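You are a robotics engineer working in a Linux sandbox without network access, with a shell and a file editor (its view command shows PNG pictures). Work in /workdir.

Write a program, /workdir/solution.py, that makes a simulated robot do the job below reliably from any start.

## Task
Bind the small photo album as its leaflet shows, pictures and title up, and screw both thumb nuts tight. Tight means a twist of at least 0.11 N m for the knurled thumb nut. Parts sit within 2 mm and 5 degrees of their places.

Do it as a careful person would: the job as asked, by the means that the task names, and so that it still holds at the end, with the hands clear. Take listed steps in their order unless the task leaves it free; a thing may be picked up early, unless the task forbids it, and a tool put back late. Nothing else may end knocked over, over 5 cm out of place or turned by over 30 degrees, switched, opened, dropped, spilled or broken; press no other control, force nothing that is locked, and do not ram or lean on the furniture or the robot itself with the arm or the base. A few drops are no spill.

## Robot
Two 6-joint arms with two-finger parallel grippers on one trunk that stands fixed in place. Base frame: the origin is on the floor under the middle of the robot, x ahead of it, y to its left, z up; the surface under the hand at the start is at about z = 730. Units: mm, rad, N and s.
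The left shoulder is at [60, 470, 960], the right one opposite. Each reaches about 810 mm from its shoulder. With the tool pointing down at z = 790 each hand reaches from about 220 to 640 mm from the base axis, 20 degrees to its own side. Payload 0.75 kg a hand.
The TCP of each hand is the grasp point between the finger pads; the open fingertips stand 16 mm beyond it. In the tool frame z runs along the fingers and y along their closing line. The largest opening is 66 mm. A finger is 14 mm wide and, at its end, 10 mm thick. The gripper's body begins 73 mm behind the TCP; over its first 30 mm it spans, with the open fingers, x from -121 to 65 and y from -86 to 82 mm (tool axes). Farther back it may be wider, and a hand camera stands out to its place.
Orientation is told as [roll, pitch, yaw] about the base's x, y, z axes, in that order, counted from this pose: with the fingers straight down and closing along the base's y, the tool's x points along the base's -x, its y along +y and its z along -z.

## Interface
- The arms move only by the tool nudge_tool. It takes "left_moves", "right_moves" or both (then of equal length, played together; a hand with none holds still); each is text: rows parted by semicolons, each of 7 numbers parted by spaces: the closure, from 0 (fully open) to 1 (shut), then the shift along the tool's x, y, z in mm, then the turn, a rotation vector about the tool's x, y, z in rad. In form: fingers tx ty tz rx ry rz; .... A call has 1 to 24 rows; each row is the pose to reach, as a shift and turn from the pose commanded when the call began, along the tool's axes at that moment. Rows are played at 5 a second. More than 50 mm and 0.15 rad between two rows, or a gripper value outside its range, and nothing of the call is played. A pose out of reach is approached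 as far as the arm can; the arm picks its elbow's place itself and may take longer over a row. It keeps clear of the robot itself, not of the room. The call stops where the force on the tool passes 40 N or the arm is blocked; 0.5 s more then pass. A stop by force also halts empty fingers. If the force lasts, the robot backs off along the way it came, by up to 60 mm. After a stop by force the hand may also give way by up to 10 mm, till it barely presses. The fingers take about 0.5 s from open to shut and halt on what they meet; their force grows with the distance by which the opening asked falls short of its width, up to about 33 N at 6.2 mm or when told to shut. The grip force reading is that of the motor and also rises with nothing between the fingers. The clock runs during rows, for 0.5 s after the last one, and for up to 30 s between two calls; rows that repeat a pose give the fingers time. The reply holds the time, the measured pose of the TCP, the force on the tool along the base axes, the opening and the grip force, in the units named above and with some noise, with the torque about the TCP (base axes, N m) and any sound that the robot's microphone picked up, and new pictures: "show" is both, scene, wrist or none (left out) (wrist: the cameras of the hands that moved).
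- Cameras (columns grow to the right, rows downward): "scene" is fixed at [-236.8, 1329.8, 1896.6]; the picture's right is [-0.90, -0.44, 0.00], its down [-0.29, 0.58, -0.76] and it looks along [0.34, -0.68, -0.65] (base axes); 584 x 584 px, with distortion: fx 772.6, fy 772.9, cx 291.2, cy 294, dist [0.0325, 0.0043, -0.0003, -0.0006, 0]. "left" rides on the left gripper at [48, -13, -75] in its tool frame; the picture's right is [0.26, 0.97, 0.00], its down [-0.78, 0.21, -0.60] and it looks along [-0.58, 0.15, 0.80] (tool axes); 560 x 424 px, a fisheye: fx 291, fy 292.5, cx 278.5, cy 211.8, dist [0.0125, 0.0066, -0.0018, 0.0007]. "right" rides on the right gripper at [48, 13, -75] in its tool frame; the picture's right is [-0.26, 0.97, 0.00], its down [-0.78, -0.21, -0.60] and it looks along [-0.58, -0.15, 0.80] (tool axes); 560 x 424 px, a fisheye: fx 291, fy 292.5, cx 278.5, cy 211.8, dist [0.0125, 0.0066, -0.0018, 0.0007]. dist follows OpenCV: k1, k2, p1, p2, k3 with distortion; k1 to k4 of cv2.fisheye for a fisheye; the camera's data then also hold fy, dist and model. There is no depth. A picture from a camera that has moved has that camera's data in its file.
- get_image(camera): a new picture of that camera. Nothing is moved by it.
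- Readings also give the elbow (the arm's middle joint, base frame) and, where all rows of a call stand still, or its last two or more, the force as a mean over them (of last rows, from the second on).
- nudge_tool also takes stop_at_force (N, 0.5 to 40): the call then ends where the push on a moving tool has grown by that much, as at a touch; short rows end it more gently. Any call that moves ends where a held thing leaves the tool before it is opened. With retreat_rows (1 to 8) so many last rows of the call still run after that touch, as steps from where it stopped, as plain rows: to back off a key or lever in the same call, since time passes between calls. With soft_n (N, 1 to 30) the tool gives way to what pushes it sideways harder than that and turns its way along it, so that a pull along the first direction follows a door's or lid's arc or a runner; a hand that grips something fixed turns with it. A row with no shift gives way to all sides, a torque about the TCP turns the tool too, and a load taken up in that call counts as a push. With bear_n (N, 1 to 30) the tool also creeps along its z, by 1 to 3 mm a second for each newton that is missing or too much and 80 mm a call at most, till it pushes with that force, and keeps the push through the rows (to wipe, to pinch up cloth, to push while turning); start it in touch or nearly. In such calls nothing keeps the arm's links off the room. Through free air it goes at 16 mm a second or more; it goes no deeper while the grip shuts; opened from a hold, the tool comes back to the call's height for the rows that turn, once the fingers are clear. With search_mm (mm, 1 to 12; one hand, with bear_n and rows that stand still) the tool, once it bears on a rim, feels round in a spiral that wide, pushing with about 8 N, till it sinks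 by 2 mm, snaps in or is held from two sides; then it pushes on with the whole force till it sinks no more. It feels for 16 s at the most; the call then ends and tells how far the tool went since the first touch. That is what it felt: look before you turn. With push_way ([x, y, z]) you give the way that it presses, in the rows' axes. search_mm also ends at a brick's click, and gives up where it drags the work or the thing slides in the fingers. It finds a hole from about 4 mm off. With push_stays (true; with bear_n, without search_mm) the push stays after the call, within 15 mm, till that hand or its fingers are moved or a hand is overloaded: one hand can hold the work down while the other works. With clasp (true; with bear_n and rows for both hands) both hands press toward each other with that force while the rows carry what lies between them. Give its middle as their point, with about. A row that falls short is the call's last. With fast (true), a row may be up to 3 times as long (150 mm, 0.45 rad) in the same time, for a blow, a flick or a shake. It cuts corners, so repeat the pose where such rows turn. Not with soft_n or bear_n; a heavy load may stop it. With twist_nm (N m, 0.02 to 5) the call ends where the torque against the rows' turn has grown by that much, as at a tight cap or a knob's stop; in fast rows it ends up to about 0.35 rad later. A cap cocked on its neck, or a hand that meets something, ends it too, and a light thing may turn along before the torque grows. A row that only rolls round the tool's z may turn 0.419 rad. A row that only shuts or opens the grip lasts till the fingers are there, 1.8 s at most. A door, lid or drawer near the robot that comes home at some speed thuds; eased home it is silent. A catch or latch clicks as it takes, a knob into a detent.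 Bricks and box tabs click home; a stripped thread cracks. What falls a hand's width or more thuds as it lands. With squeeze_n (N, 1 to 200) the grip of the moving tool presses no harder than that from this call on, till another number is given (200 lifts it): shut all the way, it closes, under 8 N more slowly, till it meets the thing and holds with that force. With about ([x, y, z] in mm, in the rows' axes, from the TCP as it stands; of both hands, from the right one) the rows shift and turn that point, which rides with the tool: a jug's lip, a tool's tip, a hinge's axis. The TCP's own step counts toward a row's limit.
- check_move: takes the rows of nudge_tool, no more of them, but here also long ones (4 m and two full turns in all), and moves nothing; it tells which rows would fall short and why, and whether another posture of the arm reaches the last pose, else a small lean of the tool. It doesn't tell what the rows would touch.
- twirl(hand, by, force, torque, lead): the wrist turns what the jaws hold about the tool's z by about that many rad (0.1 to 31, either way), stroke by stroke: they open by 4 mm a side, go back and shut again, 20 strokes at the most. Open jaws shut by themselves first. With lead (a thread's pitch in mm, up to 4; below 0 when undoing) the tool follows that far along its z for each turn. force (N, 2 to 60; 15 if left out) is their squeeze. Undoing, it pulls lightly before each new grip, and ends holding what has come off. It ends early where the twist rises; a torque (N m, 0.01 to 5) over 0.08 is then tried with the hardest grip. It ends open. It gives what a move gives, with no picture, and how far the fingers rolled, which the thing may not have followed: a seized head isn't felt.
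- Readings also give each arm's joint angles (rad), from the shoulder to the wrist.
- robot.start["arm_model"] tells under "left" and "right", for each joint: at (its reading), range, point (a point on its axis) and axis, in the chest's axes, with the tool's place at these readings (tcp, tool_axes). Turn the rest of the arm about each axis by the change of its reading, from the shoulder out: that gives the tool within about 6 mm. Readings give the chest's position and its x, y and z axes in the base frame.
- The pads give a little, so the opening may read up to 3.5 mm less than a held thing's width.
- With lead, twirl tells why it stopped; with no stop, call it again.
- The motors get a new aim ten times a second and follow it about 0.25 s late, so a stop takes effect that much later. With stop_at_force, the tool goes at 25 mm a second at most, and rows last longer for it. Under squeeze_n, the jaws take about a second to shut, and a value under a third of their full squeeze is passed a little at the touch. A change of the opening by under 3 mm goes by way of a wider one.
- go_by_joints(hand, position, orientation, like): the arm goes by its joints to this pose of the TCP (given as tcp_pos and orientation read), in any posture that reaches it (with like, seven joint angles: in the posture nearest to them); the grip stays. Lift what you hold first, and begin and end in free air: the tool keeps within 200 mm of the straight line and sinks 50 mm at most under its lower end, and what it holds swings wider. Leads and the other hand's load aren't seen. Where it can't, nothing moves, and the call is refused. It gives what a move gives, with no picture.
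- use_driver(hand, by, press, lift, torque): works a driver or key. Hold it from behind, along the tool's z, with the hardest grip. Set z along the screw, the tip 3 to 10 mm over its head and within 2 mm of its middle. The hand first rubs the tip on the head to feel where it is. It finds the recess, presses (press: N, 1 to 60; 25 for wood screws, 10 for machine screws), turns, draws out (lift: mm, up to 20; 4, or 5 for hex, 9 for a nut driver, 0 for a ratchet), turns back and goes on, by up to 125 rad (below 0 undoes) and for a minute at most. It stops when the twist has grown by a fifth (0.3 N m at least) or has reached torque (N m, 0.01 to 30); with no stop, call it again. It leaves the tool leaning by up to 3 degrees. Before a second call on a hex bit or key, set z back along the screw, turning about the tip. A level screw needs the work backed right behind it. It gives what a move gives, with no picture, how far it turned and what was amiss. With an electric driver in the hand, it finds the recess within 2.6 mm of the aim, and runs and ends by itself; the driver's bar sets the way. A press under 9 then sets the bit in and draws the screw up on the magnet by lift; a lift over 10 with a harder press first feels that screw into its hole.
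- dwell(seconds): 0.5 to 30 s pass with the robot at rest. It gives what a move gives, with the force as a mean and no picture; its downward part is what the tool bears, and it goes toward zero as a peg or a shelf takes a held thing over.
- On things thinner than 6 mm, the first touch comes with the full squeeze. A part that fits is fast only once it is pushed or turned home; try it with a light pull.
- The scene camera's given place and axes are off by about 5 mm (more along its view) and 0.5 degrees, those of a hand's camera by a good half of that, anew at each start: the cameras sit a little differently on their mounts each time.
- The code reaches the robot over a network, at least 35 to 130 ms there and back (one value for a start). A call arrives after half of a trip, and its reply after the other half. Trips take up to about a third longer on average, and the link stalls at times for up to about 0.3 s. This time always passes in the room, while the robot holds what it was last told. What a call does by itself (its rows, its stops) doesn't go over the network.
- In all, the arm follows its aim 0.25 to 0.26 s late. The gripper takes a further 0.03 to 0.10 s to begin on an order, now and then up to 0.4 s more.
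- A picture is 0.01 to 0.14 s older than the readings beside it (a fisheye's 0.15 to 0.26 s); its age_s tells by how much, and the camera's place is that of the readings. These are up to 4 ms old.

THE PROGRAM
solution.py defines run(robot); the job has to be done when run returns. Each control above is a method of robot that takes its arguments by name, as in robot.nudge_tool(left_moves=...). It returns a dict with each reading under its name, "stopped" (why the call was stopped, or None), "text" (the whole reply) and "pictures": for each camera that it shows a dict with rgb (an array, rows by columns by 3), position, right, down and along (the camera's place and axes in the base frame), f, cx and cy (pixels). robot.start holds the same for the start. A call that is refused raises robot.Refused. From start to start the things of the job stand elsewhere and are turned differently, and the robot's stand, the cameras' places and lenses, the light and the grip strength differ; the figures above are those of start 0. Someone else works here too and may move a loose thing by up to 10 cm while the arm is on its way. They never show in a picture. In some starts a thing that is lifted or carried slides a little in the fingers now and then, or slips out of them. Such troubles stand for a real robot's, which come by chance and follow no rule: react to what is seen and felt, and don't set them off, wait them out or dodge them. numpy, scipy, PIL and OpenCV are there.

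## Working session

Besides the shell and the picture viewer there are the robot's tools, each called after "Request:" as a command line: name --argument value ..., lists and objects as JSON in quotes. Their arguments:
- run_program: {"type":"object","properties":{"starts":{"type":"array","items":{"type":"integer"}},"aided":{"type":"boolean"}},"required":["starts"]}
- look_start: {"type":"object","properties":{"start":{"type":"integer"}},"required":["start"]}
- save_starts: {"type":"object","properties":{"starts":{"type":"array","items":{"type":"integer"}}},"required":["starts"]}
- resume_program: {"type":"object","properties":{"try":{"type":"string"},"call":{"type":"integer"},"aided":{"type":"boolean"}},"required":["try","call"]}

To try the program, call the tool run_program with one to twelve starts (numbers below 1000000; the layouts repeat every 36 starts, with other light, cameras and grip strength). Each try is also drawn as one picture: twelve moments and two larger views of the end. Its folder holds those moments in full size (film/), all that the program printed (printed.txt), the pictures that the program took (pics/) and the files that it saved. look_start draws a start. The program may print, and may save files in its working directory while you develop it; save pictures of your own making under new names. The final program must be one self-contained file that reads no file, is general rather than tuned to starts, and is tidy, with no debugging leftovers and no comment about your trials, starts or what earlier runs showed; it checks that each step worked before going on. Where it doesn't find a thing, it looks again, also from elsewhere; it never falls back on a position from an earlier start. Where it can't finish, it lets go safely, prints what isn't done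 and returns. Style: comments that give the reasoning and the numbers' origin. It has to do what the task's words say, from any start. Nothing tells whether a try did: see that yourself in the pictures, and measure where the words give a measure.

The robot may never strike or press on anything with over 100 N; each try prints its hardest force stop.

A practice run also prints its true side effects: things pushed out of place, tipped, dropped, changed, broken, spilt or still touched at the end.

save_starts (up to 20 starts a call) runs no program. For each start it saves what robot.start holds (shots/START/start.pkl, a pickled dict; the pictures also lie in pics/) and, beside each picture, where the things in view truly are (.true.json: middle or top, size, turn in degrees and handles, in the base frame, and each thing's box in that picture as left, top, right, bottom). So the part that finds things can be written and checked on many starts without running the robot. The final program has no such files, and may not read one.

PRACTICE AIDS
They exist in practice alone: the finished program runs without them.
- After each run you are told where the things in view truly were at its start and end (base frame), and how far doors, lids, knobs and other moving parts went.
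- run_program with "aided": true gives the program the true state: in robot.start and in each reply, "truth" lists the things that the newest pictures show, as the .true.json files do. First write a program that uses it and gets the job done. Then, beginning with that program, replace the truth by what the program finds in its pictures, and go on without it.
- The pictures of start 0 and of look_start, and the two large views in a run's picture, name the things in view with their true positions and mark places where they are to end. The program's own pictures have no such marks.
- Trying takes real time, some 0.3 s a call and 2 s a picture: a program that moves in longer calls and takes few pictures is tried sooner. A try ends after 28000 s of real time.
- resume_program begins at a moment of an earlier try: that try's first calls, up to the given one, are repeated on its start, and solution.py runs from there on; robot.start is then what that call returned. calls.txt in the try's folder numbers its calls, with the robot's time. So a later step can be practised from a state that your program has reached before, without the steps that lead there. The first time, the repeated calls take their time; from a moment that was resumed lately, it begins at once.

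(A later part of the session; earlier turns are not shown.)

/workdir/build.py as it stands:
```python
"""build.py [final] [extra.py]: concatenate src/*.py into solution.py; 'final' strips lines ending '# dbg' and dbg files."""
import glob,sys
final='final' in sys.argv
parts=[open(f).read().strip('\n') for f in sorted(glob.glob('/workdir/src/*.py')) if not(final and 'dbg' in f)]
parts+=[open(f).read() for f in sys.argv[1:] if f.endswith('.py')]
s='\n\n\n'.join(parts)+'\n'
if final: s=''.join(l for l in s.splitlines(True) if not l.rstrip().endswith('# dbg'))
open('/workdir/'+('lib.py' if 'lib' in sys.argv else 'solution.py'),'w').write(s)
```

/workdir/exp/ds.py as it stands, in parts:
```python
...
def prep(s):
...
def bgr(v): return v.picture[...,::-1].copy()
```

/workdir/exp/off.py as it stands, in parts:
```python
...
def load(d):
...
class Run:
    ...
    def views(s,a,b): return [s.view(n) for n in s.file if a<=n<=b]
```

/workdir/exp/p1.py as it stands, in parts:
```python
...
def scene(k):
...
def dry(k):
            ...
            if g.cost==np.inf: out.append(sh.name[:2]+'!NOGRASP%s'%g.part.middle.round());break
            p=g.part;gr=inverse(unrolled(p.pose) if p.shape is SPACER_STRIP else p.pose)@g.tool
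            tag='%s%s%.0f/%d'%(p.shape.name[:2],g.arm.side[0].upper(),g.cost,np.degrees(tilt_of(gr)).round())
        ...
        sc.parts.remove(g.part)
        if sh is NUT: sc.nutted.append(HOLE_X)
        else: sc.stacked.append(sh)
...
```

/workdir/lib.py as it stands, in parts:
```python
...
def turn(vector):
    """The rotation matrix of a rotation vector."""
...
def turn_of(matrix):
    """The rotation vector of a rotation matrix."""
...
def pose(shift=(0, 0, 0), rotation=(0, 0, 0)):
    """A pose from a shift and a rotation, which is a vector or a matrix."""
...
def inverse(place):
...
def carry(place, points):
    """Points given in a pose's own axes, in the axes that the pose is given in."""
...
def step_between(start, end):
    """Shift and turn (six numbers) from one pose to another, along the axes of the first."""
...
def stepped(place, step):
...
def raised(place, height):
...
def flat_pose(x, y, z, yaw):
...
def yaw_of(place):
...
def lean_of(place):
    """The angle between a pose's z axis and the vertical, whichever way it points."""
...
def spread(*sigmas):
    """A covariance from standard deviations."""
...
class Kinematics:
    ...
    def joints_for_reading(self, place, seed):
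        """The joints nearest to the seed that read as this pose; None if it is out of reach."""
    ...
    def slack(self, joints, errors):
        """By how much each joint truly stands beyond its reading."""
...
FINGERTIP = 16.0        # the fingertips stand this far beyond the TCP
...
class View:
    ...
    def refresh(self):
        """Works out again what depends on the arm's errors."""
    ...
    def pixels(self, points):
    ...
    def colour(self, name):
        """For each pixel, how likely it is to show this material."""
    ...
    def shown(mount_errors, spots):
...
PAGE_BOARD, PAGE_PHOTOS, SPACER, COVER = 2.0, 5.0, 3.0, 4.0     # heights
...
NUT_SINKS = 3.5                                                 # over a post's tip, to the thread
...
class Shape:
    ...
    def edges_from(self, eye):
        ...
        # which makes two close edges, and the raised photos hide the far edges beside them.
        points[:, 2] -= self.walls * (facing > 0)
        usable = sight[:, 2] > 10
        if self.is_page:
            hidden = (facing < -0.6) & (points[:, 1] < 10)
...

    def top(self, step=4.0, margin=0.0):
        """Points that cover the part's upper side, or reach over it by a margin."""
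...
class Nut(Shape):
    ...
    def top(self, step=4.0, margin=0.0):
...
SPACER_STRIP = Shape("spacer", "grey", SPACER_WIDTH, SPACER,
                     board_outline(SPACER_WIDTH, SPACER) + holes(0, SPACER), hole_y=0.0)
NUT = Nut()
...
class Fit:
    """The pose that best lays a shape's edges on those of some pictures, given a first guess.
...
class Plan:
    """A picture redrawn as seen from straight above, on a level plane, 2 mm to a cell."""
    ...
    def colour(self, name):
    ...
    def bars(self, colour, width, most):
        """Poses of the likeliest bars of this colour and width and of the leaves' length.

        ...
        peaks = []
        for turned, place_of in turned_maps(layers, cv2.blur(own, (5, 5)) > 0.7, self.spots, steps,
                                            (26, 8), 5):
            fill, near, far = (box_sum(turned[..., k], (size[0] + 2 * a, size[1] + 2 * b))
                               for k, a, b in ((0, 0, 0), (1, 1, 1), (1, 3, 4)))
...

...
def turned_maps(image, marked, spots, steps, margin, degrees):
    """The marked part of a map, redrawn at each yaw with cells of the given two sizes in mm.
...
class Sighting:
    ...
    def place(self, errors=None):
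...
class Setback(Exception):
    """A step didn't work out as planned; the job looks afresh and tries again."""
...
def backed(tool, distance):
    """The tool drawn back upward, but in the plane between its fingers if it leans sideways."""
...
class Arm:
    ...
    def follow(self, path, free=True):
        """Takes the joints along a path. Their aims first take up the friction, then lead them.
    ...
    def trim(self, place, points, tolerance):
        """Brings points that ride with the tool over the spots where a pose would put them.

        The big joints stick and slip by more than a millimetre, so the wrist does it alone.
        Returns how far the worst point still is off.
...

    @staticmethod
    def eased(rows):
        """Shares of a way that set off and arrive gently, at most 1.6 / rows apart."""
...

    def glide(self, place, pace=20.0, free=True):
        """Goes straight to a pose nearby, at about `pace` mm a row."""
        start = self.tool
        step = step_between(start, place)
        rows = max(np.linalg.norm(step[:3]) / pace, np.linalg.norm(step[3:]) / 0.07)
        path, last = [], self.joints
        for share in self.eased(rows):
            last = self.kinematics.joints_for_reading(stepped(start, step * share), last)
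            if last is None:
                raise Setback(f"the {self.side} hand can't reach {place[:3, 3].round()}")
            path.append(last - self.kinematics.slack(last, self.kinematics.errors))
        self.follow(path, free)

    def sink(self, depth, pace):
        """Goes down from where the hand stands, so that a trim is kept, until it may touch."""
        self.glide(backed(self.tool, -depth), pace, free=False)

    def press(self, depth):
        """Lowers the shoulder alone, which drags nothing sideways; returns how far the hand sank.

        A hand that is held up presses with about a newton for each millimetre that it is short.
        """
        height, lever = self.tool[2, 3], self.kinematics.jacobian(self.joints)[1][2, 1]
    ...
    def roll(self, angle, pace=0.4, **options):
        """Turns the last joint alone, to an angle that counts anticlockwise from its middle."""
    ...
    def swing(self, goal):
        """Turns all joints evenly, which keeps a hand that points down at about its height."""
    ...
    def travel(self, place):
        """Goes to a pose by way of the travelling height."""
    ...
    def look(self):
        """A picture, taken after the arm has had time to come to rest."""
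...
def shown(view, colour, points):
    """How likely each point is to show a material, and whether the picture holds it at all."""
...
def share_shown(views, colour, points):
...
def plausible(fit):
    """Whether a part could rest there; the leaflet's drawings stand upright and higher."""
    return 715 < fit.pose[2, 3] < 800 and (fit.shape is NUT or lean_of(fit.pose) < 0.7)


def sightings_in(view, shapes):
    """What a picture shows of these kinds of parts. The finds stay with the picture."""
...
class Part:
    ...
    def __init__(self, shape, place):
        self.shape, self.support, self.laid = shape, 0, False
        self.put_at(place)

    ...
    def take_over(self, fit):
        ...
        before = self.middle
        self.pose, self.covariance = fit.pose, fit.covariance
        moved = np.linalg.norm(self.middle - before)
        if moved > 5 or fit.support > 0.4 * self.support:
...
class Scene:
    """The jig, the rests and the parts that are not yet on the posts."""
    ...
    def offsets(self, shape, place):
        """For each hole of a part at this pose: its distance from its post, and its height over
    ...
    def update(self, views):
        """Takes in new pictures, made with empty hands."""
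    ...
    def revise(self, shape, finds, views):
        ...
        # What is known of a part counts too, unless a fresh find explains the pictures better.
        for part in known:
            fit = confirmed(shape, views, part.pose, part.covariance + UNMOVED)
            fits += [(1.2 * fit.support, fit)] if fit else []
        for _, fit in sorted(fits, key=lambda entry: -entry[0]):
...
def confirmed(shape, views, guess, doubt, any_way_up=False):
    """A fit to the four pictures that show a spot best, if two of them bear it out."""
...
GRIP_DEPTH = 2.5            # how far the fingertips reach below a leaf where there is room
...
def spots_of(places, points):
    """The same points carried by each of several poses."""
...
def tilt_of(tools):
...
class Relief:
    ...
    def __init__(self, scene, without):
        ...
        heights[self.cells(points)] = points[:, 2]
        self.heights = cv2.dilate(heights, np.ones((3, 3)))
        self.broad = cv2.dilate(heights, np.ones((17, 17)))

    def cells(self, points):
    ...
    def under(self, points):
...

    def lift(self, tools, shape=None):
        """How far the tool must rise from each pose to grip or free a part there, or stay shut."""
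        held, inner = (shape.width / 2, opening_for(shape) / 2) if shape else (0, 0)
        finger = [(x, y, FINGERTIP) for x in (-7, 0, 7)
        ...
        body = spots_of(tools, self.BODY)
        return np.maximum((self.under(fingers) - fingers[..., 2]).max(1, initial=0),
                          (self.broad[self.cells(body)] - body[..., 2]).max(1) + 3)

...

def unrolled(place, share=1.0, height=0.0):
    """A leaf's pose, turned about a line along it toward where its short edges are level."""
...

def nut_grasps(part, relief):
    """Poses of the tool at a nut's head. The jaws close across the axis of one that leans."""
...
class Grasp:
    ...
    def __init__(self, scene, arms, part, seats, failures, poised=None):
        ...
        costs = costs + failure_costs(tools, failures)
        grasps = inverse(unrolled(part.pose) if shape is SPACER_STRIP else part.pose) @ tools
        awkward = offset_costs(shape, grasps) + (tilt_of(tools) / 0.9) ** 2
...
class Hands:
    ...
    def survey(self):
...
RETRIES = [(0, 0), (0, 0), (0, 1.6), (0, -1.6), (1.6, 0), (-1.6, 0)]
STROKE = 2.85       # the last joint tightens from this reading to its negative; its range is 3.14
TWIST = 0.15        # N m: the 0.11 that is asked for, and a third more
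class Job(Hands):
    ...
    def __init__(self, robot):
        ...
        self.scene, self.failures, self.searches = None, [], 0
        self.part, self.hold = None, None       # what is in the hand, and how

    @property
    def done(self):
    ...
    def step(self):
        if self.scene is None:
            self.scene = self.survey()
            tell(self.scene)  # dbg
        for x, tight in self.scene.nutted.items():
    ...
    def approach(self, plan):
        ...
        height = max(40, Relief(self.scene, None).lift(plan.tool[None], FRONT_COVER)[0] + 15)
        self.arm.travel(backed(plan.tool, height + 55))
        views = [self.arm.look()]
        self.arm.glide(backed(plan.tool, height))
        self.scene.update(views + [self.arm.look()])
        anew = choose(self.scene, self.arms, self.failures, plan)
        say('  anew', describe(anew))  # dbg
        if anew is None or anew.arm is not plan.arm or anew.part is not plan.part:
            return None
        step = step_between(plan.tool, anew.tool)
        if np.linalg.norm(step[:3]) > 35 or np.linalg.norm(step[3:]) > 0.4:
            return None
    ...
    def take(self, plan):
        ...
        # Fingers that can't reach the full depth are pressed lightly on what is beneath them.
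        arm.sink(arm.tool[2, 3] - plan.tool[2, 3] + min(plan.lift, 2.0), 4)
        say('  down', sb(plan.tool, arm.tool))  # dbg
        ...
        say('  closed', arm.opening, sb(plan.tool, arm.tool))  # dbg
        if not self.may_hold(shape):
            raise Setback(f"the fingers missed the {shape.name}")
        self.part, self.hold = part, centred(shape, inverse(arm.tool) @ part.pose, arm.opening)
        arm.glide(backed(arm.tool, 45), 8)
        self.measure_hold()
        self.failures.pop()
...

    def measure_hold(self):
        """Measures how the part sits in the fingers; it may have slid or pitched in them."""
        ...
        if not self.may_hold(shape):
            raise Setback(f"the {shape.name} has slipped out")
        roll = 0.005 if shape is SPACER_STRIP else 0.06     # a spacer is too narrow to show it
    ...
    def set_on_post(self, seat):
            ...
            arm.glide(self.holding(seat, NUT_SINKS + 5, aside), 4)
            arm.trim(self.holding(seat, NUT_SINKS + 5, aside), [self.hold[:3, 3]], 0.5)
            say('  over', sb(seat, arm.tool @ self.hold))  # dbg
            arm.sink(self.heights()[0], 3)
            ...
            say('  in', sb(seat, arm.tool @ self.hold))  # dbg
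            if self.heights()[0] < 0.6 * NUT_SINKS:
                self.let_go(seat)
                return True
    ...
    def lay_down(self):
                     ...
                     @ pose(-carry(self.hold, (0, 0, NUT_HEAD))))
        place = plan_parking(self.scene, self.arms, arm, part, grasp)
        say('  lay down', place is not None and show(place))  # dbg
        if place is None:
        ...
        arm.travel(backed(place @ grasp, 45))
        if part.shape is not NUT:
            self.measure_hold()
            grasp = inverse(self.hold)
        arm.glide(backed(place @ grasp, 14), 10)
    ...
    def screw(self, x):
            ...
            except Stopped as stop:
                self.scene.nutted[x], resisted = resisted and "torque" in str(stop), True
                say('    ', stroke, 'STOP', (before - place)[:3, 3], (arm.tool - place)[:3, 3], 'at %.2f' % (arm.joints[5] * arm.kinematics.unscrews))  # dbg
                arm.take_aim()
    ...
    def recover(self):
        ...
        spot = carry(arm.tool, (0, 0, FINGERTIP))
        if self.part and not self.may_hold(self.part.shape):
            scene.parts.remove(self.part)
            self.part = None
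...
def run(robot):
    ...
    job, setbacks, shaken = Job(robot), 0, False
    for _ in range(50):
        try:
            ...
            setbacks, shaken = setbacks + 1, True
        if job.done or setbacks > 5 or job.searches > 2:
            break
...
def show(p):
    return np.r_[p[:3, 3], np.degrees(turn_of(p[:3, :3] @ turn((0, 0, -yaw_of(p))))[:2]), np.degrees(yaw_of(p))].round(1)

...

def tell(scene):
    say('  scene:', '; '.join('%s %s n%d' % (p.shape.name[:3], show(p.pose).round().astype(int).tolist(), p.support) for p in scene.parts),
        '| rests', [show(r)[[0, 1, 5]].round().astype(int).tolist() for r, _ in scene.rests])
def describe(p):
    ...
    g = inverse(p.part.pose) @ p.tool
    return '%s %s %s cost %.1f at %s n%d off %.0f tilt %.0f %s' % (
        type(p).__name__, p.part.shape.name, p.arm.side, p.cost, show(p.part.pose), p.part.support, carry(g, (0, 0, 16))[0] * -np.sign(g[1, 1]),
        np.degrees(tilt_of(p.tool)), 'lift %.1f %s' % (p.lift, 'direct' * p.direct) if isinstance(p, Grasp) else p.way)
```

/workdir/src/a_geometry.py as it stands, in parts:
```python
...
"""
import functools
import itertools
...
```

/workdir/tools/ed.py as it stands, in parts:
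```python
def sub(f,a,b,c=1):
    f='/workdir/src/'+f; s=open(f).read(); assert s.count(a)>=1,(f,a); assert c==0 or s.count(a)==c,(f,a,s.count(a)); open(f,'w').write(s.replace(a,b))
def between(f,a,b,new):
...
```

```bash
cd /workdir && sed -i "s|f='/workdir/src/'+f;|f='/workdir/src/'+f.replace('.py','')+'.py';|" tools/ed.py && PYTHONPATH=tools python - <<'E'
from ed import *
sub('d_shapes','''        points[:, 2] -= self.walls * (facing > 0)
        usable = sight[:, 2] > 10
''','''        points[:, 2] -= self.walls * ((facing > 0) == (sight[:, 2] > 0))
        usable = (sight[:, 2] > 10) | (self is SPACER_STRIP)    # a spacer's two sides are alike
''')
sub('h_scene','''    return 715 < fit.pose[2, 3] < 800 and (fit.shape is NUT or lean_of(fit.pose) < 0.7)
''','''    lean = abs(fit.pose[2, 0]) if fit.shape is SPACER_STRIP else lean_of(fit.pose)
    return 715 < fit.pose[2, 3] < 800 and (fit.shape is NUT or lean < 0.7)
''')
E
python build.py lib; cd exp; cat > t21.py <<'E'
from off import *
R=Run('022_start6')
g=flat_pose(585,208,737.5,np.radians(79))@pose(rotation=(np.pi/2,0,0))@pose((0,0,-1.5))
for a,b in((209,213),(416,458),(459,501)):
    V=R.views(a,b)
    for v in V:
        if shown(v,'bare',carry(g,SPACER_STRIP.top(10)))[1].mean()>.4:
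            f=Fit(SPACER_STRIP,[v],g,spread(4,4,4,.1,.03,.03))
            e=carry(inverse(g),v.pose[:3,3])
            P=Plan(v,747)
            print(v.number,'eye',e,round(f.support),round(f.share,2),'grey %.2f'%share_shown([v],'grey',carry(f.pose,SPACER_STRIP.core)),[show(b)[[0,1,5]] for b in P.bars('grey',15,6)],[show(b)[[0,1,5]] for b in P.bars('grey',8,6)])
    f=confirmed(SPACER_STRIP,V,g,spread(4,4,4,.1,.03,.03));print(f and (f.pose[:3,3],f.pose[2,:3].round(2).tolist(),round(f.support),round(f.share,2)))
E
OMP_NUM_THREADS=1 python t21.py
```

```text
209 eye [113.7 243.3 -56.3] 91 0.79 grey 0.02 [array([415.9, 326. , 115. ])] []
211 eye [  34.8  243.5 -104.7] 41 0.51 grey 0.96 [] []
213 eye [-54.3 245.1 -74.4] 95 0.83 grey 0.02 [array([415.7, 326.8, 115. ])] []
None
436 eye [-291.1  243.7 -116.7] 16 0.21 grey 0.39 [] []
443 eye [ 100.3  283.4 -282.8] 17 0.15 grey 0.35 [array([193.4, 220.6,  65. ]), array([190.9, 138.5, 115. ])] []
445 eye [  98.4  253.8 -170.9] 32 0.44 grey 0.66 [] []
449 eye [ 150.6  273.2 -245.2] 22 0.2 grey 0.37 [array([ 35.7, -12. ,   0. ]), array([226.7,  67. ,  90. ]), array([145.7, -12. ,   0. ]), array([10.8, 56.3, 45. ]), array([169.2, 209. ,  45. ]), array([ 75.9, 395.4, 155. ])] []
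451 eye [  -6.6  255.1 -216.3] 21 0.28 grey 0.21 [array([171.5,  53.6,  45. ]), array([ 35.7, -79.3,  45. ]), array([228. , -63.9,  90. ]), array([  63. , -142.9,    0. ]), array([146. , 246.1,  90. ])] []
458 eye [ -93.9  243.4 -154.6] 47 0.41 grey 0.62 [] []
None
465 eye [ -2.3 253.8 -89. ] 90 0.79 grey 0.02 [] []
467 eye [ 213.3  278.8 -248.1] 24 0.21 grey 0.47 [array([224.8, 303.2,  90. ])] []
469 eye [  71.1  275.3 -224.9] 19 0.25 grey 0.42 [] []
471 eye [ -86.9  253.8 -195.9] 37 0.37 grey 0.53 [] []
479 eye [-135.4  243.  -109.6] 55 0.49 grey 0.93 [] []
489 eye [-573.1  280.5  -94.7] 0 0.0 grey 0.00 [array([ 684.7, -391.3,  170. ]), array([ 254.8, -287.7,  145. ]), array([ 264.7, -280.7,    0. ])] []
491 eye [-497.8  276.8 -112.3] 0 0.0 grey 0.00 [array([167.4, -80.7, 105. ]), array([ 725.4, -369.6,  160. ]), array([168.9, -64.1, 135. ])] []
493 eye [-412.2  256.6 -130.5] 0 0.0 grey 0.01 [array([ 647.3, -298.1,  155. ]), array([170.1, -25.4, 135. ])] []
None
```

```bash
cd /workdir && PYTHONPATH=tools python - <<'E'
from ed import *
sub('e_fitting','''        for turned, place_of in turned_maps(layers, cv2.blur(own, (5, 5)) > 0.7, self.spots, steps,
                                            (26, 8), 5):
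''','''        marked = cv2.blur(own, (5, 5)) > min(0.7, width / 20)
        for turned, place_of in turned_maps(layers, marked, self.spots, steps, (26, 8), 5):
''')
E
python build.py lib; cd exp; cat > t21.py <<'E'
from off import *
R=Run('022_start6')
g=flat_pose(585,208,737.5,np.radians(79))@pose(rotation=(np.pi/2,0,0))@pose((0,0,-1.5))
for a,b in((209,213),(416,458),(459,501)):
    V=R.views(a,b)
    for v in V:
        if shown(v,'bare',carry(g,SPACER_STRIP.top(10)))[1].mean()>.4:
            P=Plan(v,737)
            print(v.number,[show(b)[[0,1,5]].tolist() for b in P.bars('grey',6,6)])
            if v.number in (209,211,458,479): cv2.imwrite('/tmp/p%d.png'%v.number,np.uint8(np.dstack([P.colour('grey'),P.bare*.5,P.seen*.3])*255))
    f=Fit(SPACER_STRIP,V,g,spread(4,4,4,.1,.03,.03));print(f and (f.pose[:3,3],f.pose[2,:3].round(2).tolist(),round(f.support),round(f.share,2)),share_shown(V,'bare',carry(f.pose,SPACER_STRIP.core)))
E
OMP_NUM_THREADS=1 python t21.py; python ../tools/m.py /tmp/a.png 4 1 /tmp/p209.png /tmp/p211.png /tmp/p458.png /tmp/p479.png
```

```text
209 []
211 [[585.1, 203.5, 80.0], [715.6, 118.4, 65.0]]
213 []
(array([584.2, 207. , 738.4]), [-0.01, 0.96, 0.28], 206, np.float64(0.67)) 0.77361524
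436 [[728.9, 170.1, 70.0]]
443 []
445 [[717.5, 110.9, 65.0]]
449 [[741.0, 147.2, 60.0]]
451 []
458 []
(array([582.8, 207.9, 736.5]), [-0.01, 1.0, 0.06], 155, np.float64(0.23)) 0.430172
465 []
467 []
469 []
471 []
479 []
489 [[696.8, -394.9, 170.0]]
491 []
493 []
(array([586.8, 206.1, 733. ]), [0.01, 0.94, 0.35], 222, np.float64(0.25)) 0.6974916
```

View /tmp/a.png

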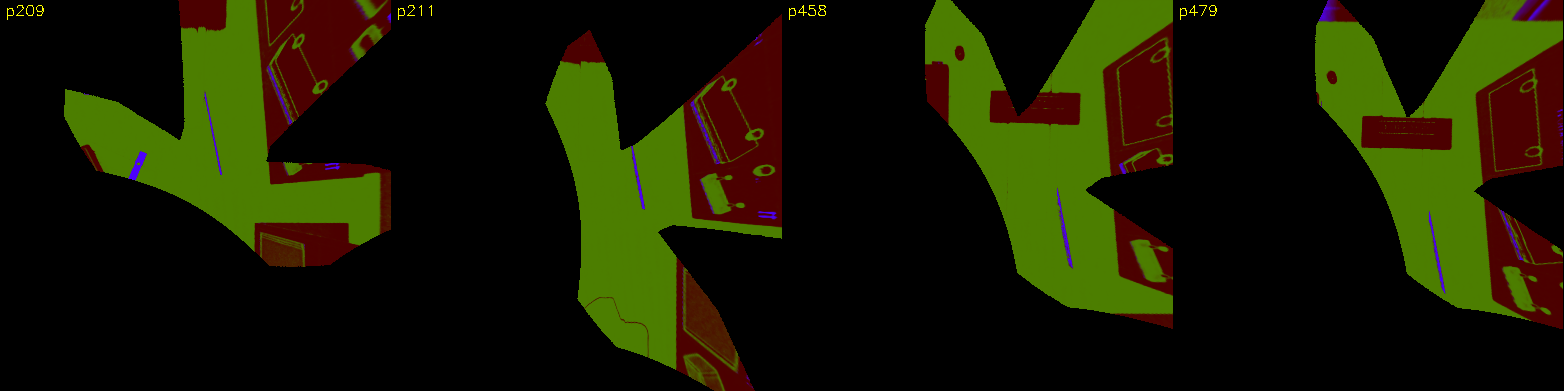

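```bash
cd /workdir/exp; cat > t22.py <<'E'
from t6 import *
s=int(sys.argv[1])
K,V,T,MI=prep(s)
cal,pl=pickle.load(open(f'cal{s}.pkl','rb'))
for h in K:
    K[h].errors=cal[h]
    for v in V[h]: v.refresh()
sc=Scene(pl['back cover']); W=[v for h in K for v in V[h][:9]]
sc.update(W); tell(sc)
print([(t['centre'],t['yaw'],t['tilt']) for t in T if t['name']=='album spacer'])
t=[t for t in T if t['name']=='album spacer' and t['tilt']>50][0]
for i,v in enumerate(W):
    print(i,[(show(x.place()).tolist(),round(x.support)) for x in sightings_in(v,[SPACER_STRIP]) if np.linalg.norm(x.place()[:2,3]-t['centre'][:2])<40],v.pixels(np.array([t['centre']])))
mont([bgr(v) for v in W[:9]],3,'/tmp/a.png',.8)
E
OMP_NUM_THREADS=1 python t22.py 28
```

```text
  scene: blu [496, 194, 747, 0, 0, -3] n572; spa [305, 305, 742, 10, -4, 102] n323; spa [549, 355, 738, 2, 8, 69] n237; spa [446, 468, 736, -11, 29, 106] n231; spa [402, 386, 752, -4, 9, 99] n144; ora [482, -72, 746, 0, 0, -3] n377; yel [403, 430, 749, -5, 13, 143] n254; gre [487, 16, 746, 0, 0, -3] n370; fro [492, 105, 747, 0, 1, -3] n561; thu [369, 204, 730, 7, -3, 0] n108; thu [217, 17, 730, -1, 2, 0] n97 | rests [[494, 106, 87], [338, 379, 10]]
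[([301.0, 306.0, 745.0], 102.0, 9), ([442.0, 470.0, 736.0], 106.0, 16), ([544.0, 355.0, 741.0], -112.0, 60), ([398.0, 386.0, 751.0], -81.0, 4)]
0 [([538.6, 353.9, 747.9, -4.5, -11.0, 70.2], 49)] [[190.47 288.17]]
1 [([546.1, 353.5, 742.6, 2.4, 4.8, 69.8], 54)] [[200.49 171.25]]
2 [] [[388.61 140.16]]
3 [([549.3, 354.3, 737.6, 2.1, 5.2, 69.6], 89)] [[415.39 108.03]]
4 [([549.6, 356.4, 738.7, -4.9, -8.7, 69.1], 60)] [[320.88 336.5 ]]
5 [] [[499.74 -73.83]]
6 [] [[475.55 278.92]]
7 [] [[139.53 278.71]]
8 [([561.6, 374.7, 723.3, 2.5, 14.5, 68.0], 58)] [[443.36 203.71]]
9 [] [[632.61 178.25]]
10 [] [[643.97  91.55]]
11 [] [[585.83 152.4 ]]
12 [] [[305.93 389.28]]
13 [] [[607.7  213.03]]
14 [] [[270.02 325.06]]
15 [] [[518.4  237.53]]
16 [] [[ 466.2  -173.04]]
17 [] [[617.26  74.07]]
```

View /tmp/a.png

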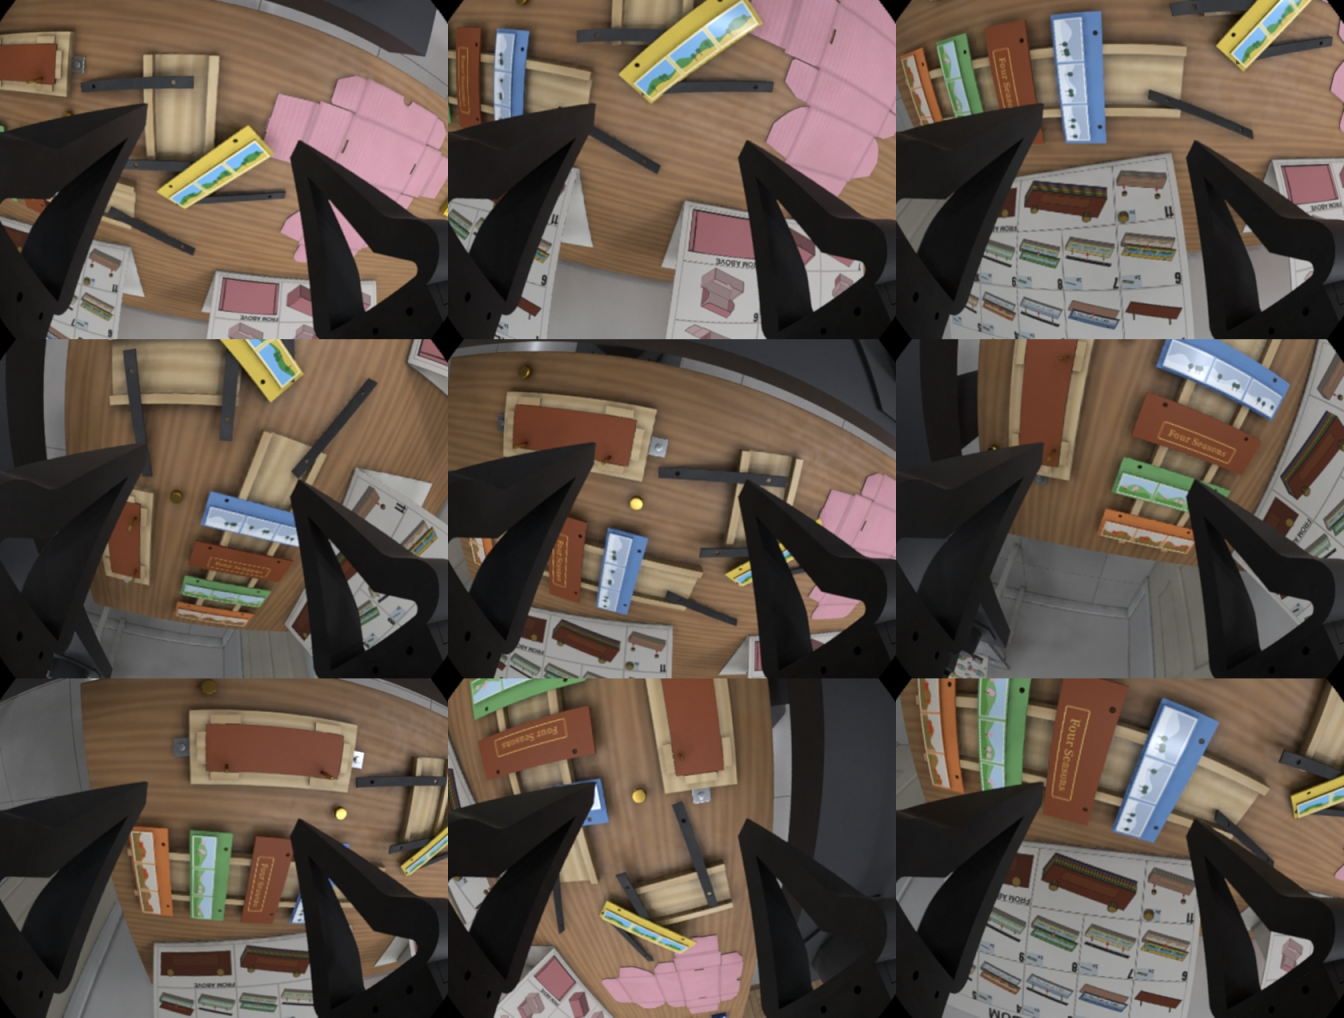

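```bash
cd /workdir && PYTHONPATH=tools python - <<'E'
from ed import *
sub('e_fitting','''        marked = cv2.blur(own, (5, 5)) > min(0.7, width / 20)
''','''        marked = cv2.blur(own, (5, 5)) > 0.7
''')
# arm
between('g_arm','        The big joints stick and slip by more','    @staticmethod','''        The big joints stick and slip by more than a millimetre, so the wrist alone takes out a
        small miss. Returns how far the worst point still is off.
        """
        for left in range(6, -1, -1):
            tool, jacobian = self.kinematics.jacobian(self.joints)
            misses = (carry(place, points) - carry(self.tool, points))[:, :2]
            worst = np.linalg.norm(misses, axis=1).max()
            if worst < tolerance or not left:
                say('      trim', 6 - left, 'worst %.2f' % worst)  # dbg
                return worst
            if worst > 4:
                self.glide(place, 3)
                continue
            slopes = np.vstack([(jacobian[:3, 3:].T + np.cross(jacobian[3:, 3:].T, lever)).T[:2]
                                for lever in np.asarray(points) @ tool[:3, :3].T])
            step = np.linalg.solve(slopes.T @ slopes + 400 * np.eye(3), slopes.T @ misses.ravel())
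            self.follow([self.joints + np.r_[0, 0, 0, step] * share for share in self.eased(3)])

''')
between('g_arm','    def glide(self','    def sink(','''    def glide(self, place, pace=20.0, free=True):
        """Goes straight to a pose nearby, at about `pace` mm a row.

        It goes slower where the joints turn by over 4 mrad a millimetre, or the arm would swing.
        """
        start = self.tool
        step = step_between(start, place)

        def path(shares):
            last = self.joints
            for share in shares:
                last = self.kinematics.joints_for_reading(stepped(start, step * share), last)
                if last is None:
                    raise Setback(f"the {self.side} hand can't reach {place[:3, 3].round()}")
                yield last - self.kinematics.slack(last, self.kinematics.errors)

        turns = abs(list(path((0.5, 1)))[1] - self.joints)
        length = max(np.linalg.norm(step[:3]), turns[:3].max() / 0.004)
        rows = max(length / pace, np.linalg.norm(step[3:]) / 0.07)
        self.follow(list(path(self.eased(rows))), free)

''')
# planning
sub('i_planning','''        self.heights = cv2.dilate(heights, np.ones((3, 3)))
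        self.broad = cv2.dilate(heights, np.ones((17, 17)))
''','''        self.heights, self.wide, self.broad = (cv2.dilate(heights, np.ones((cells, cells)))
                                               for cells in (3, 9, 17))
''')
sub('i_planning','''    def lift(self, tools, shape=None):
        """How far the tool must rise from each pose to grip or free a part there, or stay shut."""
''','''    def lift(self, tools, shape=None, wide=False):
        """How far the tool must rise from each pose to grip or free a part there, or stay shut.

        With `wide` the fingers keep 6 mm away from things.
        """
''')
sub('i_planning','''        return np.maximum((self.under(fingers) - fingers[..., 2]).max(1, initial=0),
''','''        below = (self.wide if wide else self.heights)[self.cells(fingers)]
        return np.maximum((below - fingers[..., 2]).max(1, initial=0),
''')
between('i_planning','def unrolled(','def nut_grasps','''def rolled(place, angle, height=0.0):
    """A leaf's pose, turned about a line along it."""
    return place @ pose((0, 0, height), (angle, 0, 0)) @ pose((0, 0, -height))


def grip_frame(part):
    """A part's pose as the hand takes it. A spacer is too narrow to tell its roll."""
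    if part.shape is not SPACER_STRIP:
        return part.pose
    return rolled(part.pose, -np.arctan2(*part.pose[2, 1:3]), SPACER / 2)


def leaf_grasps(part, relief):
    """Poses of the tool at a leaf or spacer, what each lacks of the full depth, and its cost."""
    shape, place = part.shape, grip_frame(part)
    # The hand leans sideways as the leaf does, or 3 degrees less so that its lower finger gets
    # deeper. Gripped more askew, a leaf turns onto its edge in the jaws.
    eases = (0, -0.05 * np.sign(place[2, 1])) if abs(place[2, 1]) > 0.05 else (0,)
    frames = np.repeat([rolled(place, ease) for ease in eases], len(LEAF_GRASPS), axis=0)
    tools = frames @ np.tile(LEAF_GRASPS, (len(eases), 1, 1))
    corners = [(x, side * shape.width / 2, FINGERTIP) for side in (-1, 1) for x in (-7, 7)]
    higher_tip = spots_of(inverse(place) @ tools, corners)[..., 2].reshape(-1, 2, 2).min(2).max(1)
    tools[:, :3, 3] -= frames[:, :3, 2] * (higher_tip + GRIP_DEPTH)[:, None]
    lift = relief.lift(tools, shape)
    tools[:, :3, 3] += frames[:, :3, 2] * lift[:, None]
    # Under 1.5 mm of bite a grasp grows doubtful; on a page the photos' edge may still catch.
    lacking = np.maximum(0, lift - GRIP_DEPTH - (shape.thickness - 1.5))
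    return tools, lift, (0.15 * lift + (0.8 if shape.is_page else 2.0) * lacking ** 1.5
                         + 0.12 * np.minimum(relief.lift(tools, shape, wide=True), 5))


''')
sub('i_planning','inverse(unrolled(part.pose) if shape is SPACER_STRIP else part.pose) @ tools','inverse(grip_frame(part)) @ tools')
# scene
sub('h_scene','''        self.pose, self.covariance = fit.pose, fit.covariance
        moved''','''        self.pose, self.covariance, self.seen = fit.pose, fit.covariance, True
        moved''')
sub('h_scene','''        self.shape, self.support, self.laid = shape, 0, False
''','''        self.shape, self.support = shape, 0
        self.seen = False       # by the latest pictures
        self.laid = False       # where it lies, by the robot
''')
sub('h_scene','''        for part in known:
            fit = confirmed''','''        for part in known:
            part.seen = False
            fit = confirmed''')
# job
sub('k_job','''        self.arm.travel(backed(plan.tool, height + 55))
        views = [self.arm.look()]
        self.arm.glide(backed(plan.tool, height))
        self.scene.update(views + [self.arm.look()])
''','''        self.arm.travel(backed(plan.tool, height + 55))
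        views = [self.arm.look()]
        self.arm.glide(backed(plan.tool, height))
        views.append(self.arm.look())
        self.scene.update(views)
        if not plan.part.seen:      # it may have been moved between the two pictures
            say('  unseen')  # dbg
            self.arm.glide(backed(plan.tool, height + 75))
            self.scene.update([views[1], self.arm.look()])
''')
sub('k_job','''        self.arm.glide(backed(plan.tool, height + 75))
            self.scene.update([views[1], self.arm.look()])
''','''        self.arm.glide(backed(plan.tool, height + 55))
            self.scene.update([views[1], self.arm.look()])
            self.arm.glide(backed(plan.tool, height))
''')
sub('k_job','min(plan.lift, 2.0), 4)','min(plan.lift, 3.0), 4)')
sub('k_job','''        if not self.may_hold(shape):
            raise Setback(f"the fingers missed the {shape.name}")
        self.part, self.hold = part, centred(shape, inverse(arm.tool) @ part.pose, arm.opening)
        arm.glide(backed(arm.tool, 45), 8)
''','''        if not self.may_hold(shape) and not self.holds_on_edge(shape):
            raise Setback(f"the fingers missed the {shape.name}")
        self.part, self.hold = part, centred(shape, inverse(arm.tool) @ part.pose, arm.opening)
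        self.low_edge = np.sign(part.pose[:3, 1] @ arm.tool[:3, 2])
        arm.glide(backed(arm.tool, 45), 8)
''')
sub('k_job','''        self.part, self.hold = None, None       # what is in the hand, and how
''','''        self.part, self.hold = None, None       # what is in the hand, and how
        self.low_edge = 1       # which of its long edges, by its own y, was nearer the fingertips
''')
sub('k_job','''    def measure_hold(self):''','''    def holds_on_edge(self, shape):
        """Whether the opening is that of a leaf which has turned upright between the fingers."""
        return shape is not NUT and 0.6 < self.arm.opening < shape.height + 1

    def measure_hold(self):''')
sub('k_job','''            raise Setback(f"the {shape.name} has slipped out")''','''            raise Setback(f"the {shape.name} has slipped")''')
sub('k_job','''            arm.trim(self.holding(seat, NUT_SINKS + 5, aside), [self.hold[:3, 3]], 0.5)
''','''            if arm.trim(self.holding(seat, NUT_SINKS + 5, aside), [self.hold[:3, 3]], 0.5) > 2:
                arm.glide(raised(arm.tool, 15), 6)
                continue
''')
sub('k_job','''            if self.heights()[0] < 0.6 * NUT_SINKS:
''','''            miss, height = scene.offsets(NUT, arm.tool @ self.hold)
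            if miss[0] < 4 and height[0] < 0.6 * NUT_SINKS:
''')
sub('k_job','''        place = plan_parking(self.scene, self.arms, arm, part, grasp)
''','''        elif self.holds_on_edge(part.shape):    # leaning, so that it falls back as it lay
            grasp = (pose((0, self.low_edge * part.shape.width / 2, 2), (self.low_edge * 0.35, 0, 0))
                     @ inverse(centred(SPACER_STRIP, self.hold, 0)))
        place = plan_parking(self.scene, self.arms, arm, part, grasp)
''')
sub('k_job','''        if part.shape is not NUT:
            self.measure_hold()
            grasp''','''        if part.shape is not NUT and not self.holds_on_edge(part.shape):
            self.measure_hold()
            grasp''')
sub('k_job','''        if self.part and not self.may_hold(self.part.shape):
''','''        if self.part and not (self.may_hold(self.part.shape) or self.holds_on_edge(self.part.shape)):
''')
sub('k_job','''                self.scene.nutted[x], resisted = resisted and "torque" in str(stop), True
''','''                turned = STROKE - arm.joints[5] * arm.kinematics.unscrews
                self.scene.nutted[x] = resisted and "torque" in str(stop) and turned < 0.45
                resisted = True
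''')
sub('k_job','setbacks > 5 or job.searches > 2','setbacks > 8 or job.searches > 2')
sub('k_job','range(50)','range(70)')
sub('y_dbg','''def tell(scene):
''','''def tell(scene, arms=None):
    if arms and not LIVE[0].__dict__.get('offline'):
        pickle.dump(([(a.kinematics.errors, a.cast) for a in arms], scene.jig), open('cal.pkl', 'wb'))
''')
sub('k_job','''            self.scene = self.survey()
            tell(self.scene)  # dbg''','''            self.scene = self.survey()
            tell(self.scene, self.arms)  # dbg''')
sub('y_dbg',"""    return '%s %s %s cost %.1f at %s n%d off %.0f tilt %.0f %s' % (""","""    return '%s %s %s cost %.1f at %s n%d off %.0f tilt %.0f ask %.0f %s' % (""")
sub('y_dbg',"np.degrees(tilt_of(p.tool)), ","np.degrees(tilt_of(p.tool)), np.degrees(g[2, 1]), ")
sub('y_dbg',"""    return np.r_[p[:3, 3], np.degrees(turn_of(p[:3, :3] @ turn((0, 0, -yaw_of(p))))[:2]), np.degrees(yaw_of(p))].round(1)""","""    return np.r_[p[:3, 3], np.degrees(np.arctan2(p[2, 1], p[2, 2])), np.degrees(-np.arcsin(p[2, 0])), np.degrees(yaw_of(p))].round(1)""")
E
grep -n "unrolled" src/*.py exp/p1.py; sed -i 's/unrolled(p.pose) if p.shape is SPACER_STRIP else p.pose/grip_frame(p)/; s/sc.nutted.append(HOLE_X)/sc.nutted[HOLE_X]=True/' exp/p1.py; python build.py lib; cd exp;  NB=1 OMP_NUM_THREADS=1 python p1.py 1 2 7 10 14 16 23 31 35
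```

```text
exp/p1.py:38:            p=g.part;gr=inverse(unrolled(p.pose) if p.shape is SPACER_STRIP else p.pose)@g.tool
1 (blL4/25^16) blL1/-5 spL3/0 (PULLr7 50) orR0/5 (spL4/5^16) spL0/10 yeL1/15 (spL4/-20^16) spL0/10 grR0/5 (spL6/35^16) spL0/10 (frL4/30^16) frL1/10 thR0/0 thR0/-10
2 blL0/5 spL2/-10 orR5/-10 spL3/10 yeL0/5 (spL4/10^16) spL0/0 (B:thR1/24^0) grR0/0 (PULLl6 80) spL2/10 frR1/10 thR0/0 thR0/10
7 blL3/0 spL3/-15 (orR4/10^2) orR1/5 (B:yeL0/10^2) (spL4/30^2) spL1/10 yeL0/5 (PULLl6 80) (PULLl6 80) spL1/-20 grL1/0 spL4/-15 frL1/-5 thL0/-5 thL1/15
10 blL3/0 spL1/10 (B:spL1/5^2) orL0/0 spL0/0 yeL2/-10 spL1/10 grR1/0 spL1/10 frL0/0 thR0/0 thR1/10
14 blL0/5 spL1/10 (orR4/20^2) orL0/5 spL1/10 yeL0/0 spL0/0 (grR5/30^2) grL1/5 (spL4/15^16) spL0/-10 frL3/20 thR0/5 thL0/0
16 blL0/0 spL2/5 orR4/25 (spL4/-5^2) spL0/0 yeL0/10 spL1/10 grL4/25 spL2/15 frL1/10 thL0/5 thL1/15
23 blL1/15 spL2/25 (B:thR0/18^0) orR1/5 spL2/25 (B:spL0/15^2) yeL2/10 spR1/5 (PULLr10 25) (PULLr7 80) grR1/0 (PULLl8 80) spL2/20 frR1/10 thR0/0 thR0/5
31 blL0/5 spL0/0 orR0/10 spL1/15 yeL3/-25 spL1/20 grL1/0 (PULLl8 80) spL2/20 frL0/0 thR0/5 thR3/30
35 blL3/15 spL3/25 orR0/5 (spL4/-5^16) spR1/10 (PULLl9 80) (yeL4/0^16) yeR1/10 (spR4/-20^16) spR1/0 grR0/0 (PULLl8 80) spL3/25 (frL7/35^16) frR1/10 thR1/-15 thR1/-15
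```

```bash
cd /workdir && PYTHONPATH=tools python - <<'E'
from ed import *
sub('k_job','''        if not self.may_hold(shape) and not self.holds_on_edge(shape):
''','''        if not EMPTY < arm.opening < shape.width + 3:
''')
sub('k_job','''    def holds_on_edge(self, shape):
        """Whether the opening is that of a leaf which has turned upright between the fingers."""
        return shape is not NUT and 0.6 < self.arm.opening < shape.height + 1

''','')
sub('k_job','''        elif self.holds_on_edge(part.shape):    # leaning, so that it falls back as it lay
''','''        elif arm.opening < part.shape.height + 1:   # on its edge; leaning, it falls back as it lay
''')
sub('k_job','''        if part.shape is not NUT and not self.holds_on_edge(part.shape):
            self.measure_hold()
            grasp = inverse(self.hold)
''','''        if part.shape is not NUT:
            with contextlib.suppress(Setback):      # if it can't be seen, it is laid down blindly
                self.measure_hold()
                grasp = inverse(self.hold)
''')
sub('k_job','''        if self.part and not (self.may_hold(self.part.shape) or self.holds_on_edge(self.part.shape)):
''','''        if self.part and arm.opening < EMPTY:
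''')
sub('k_job','''STROKE = 2.85 ''','''EMPTY = 0.6         # an opening; the thinnest part, a page's board, holds the fingers wider apart
STROKE = 2.85 ''')
E
head -20 src/a_geometry.py; sed -i 's/^import functools/import contextlib\nimport functools/' src/a_geometry.py; python build.py
```

```text
"""Bind the small photo album: stack its leaves on the two posts and tighten both thumb nuts.

The arms' readings are some millimetres and degrees off, and a hole clears a post by about half a
millimetre. So the program first learns the arms' errors from the hand cameras' pictures of the
parts, then measures every part on the table, in the hand and on the stack by fitting its known
edges to a picture. Units are mm, rad and N; a pose is a 4 x 4 matrix in the base frame.
"""
import functools
import itertools

import cv2
import numpy as np
from scipy.spatial.transform import Rotation


# ------------------------------------------------------------------------------------ geometry

def turn(vector):
    """The rotation matrix of a rotation vector."""
    return cv2.Rodrigues(np.array(vector, float))[0]
```

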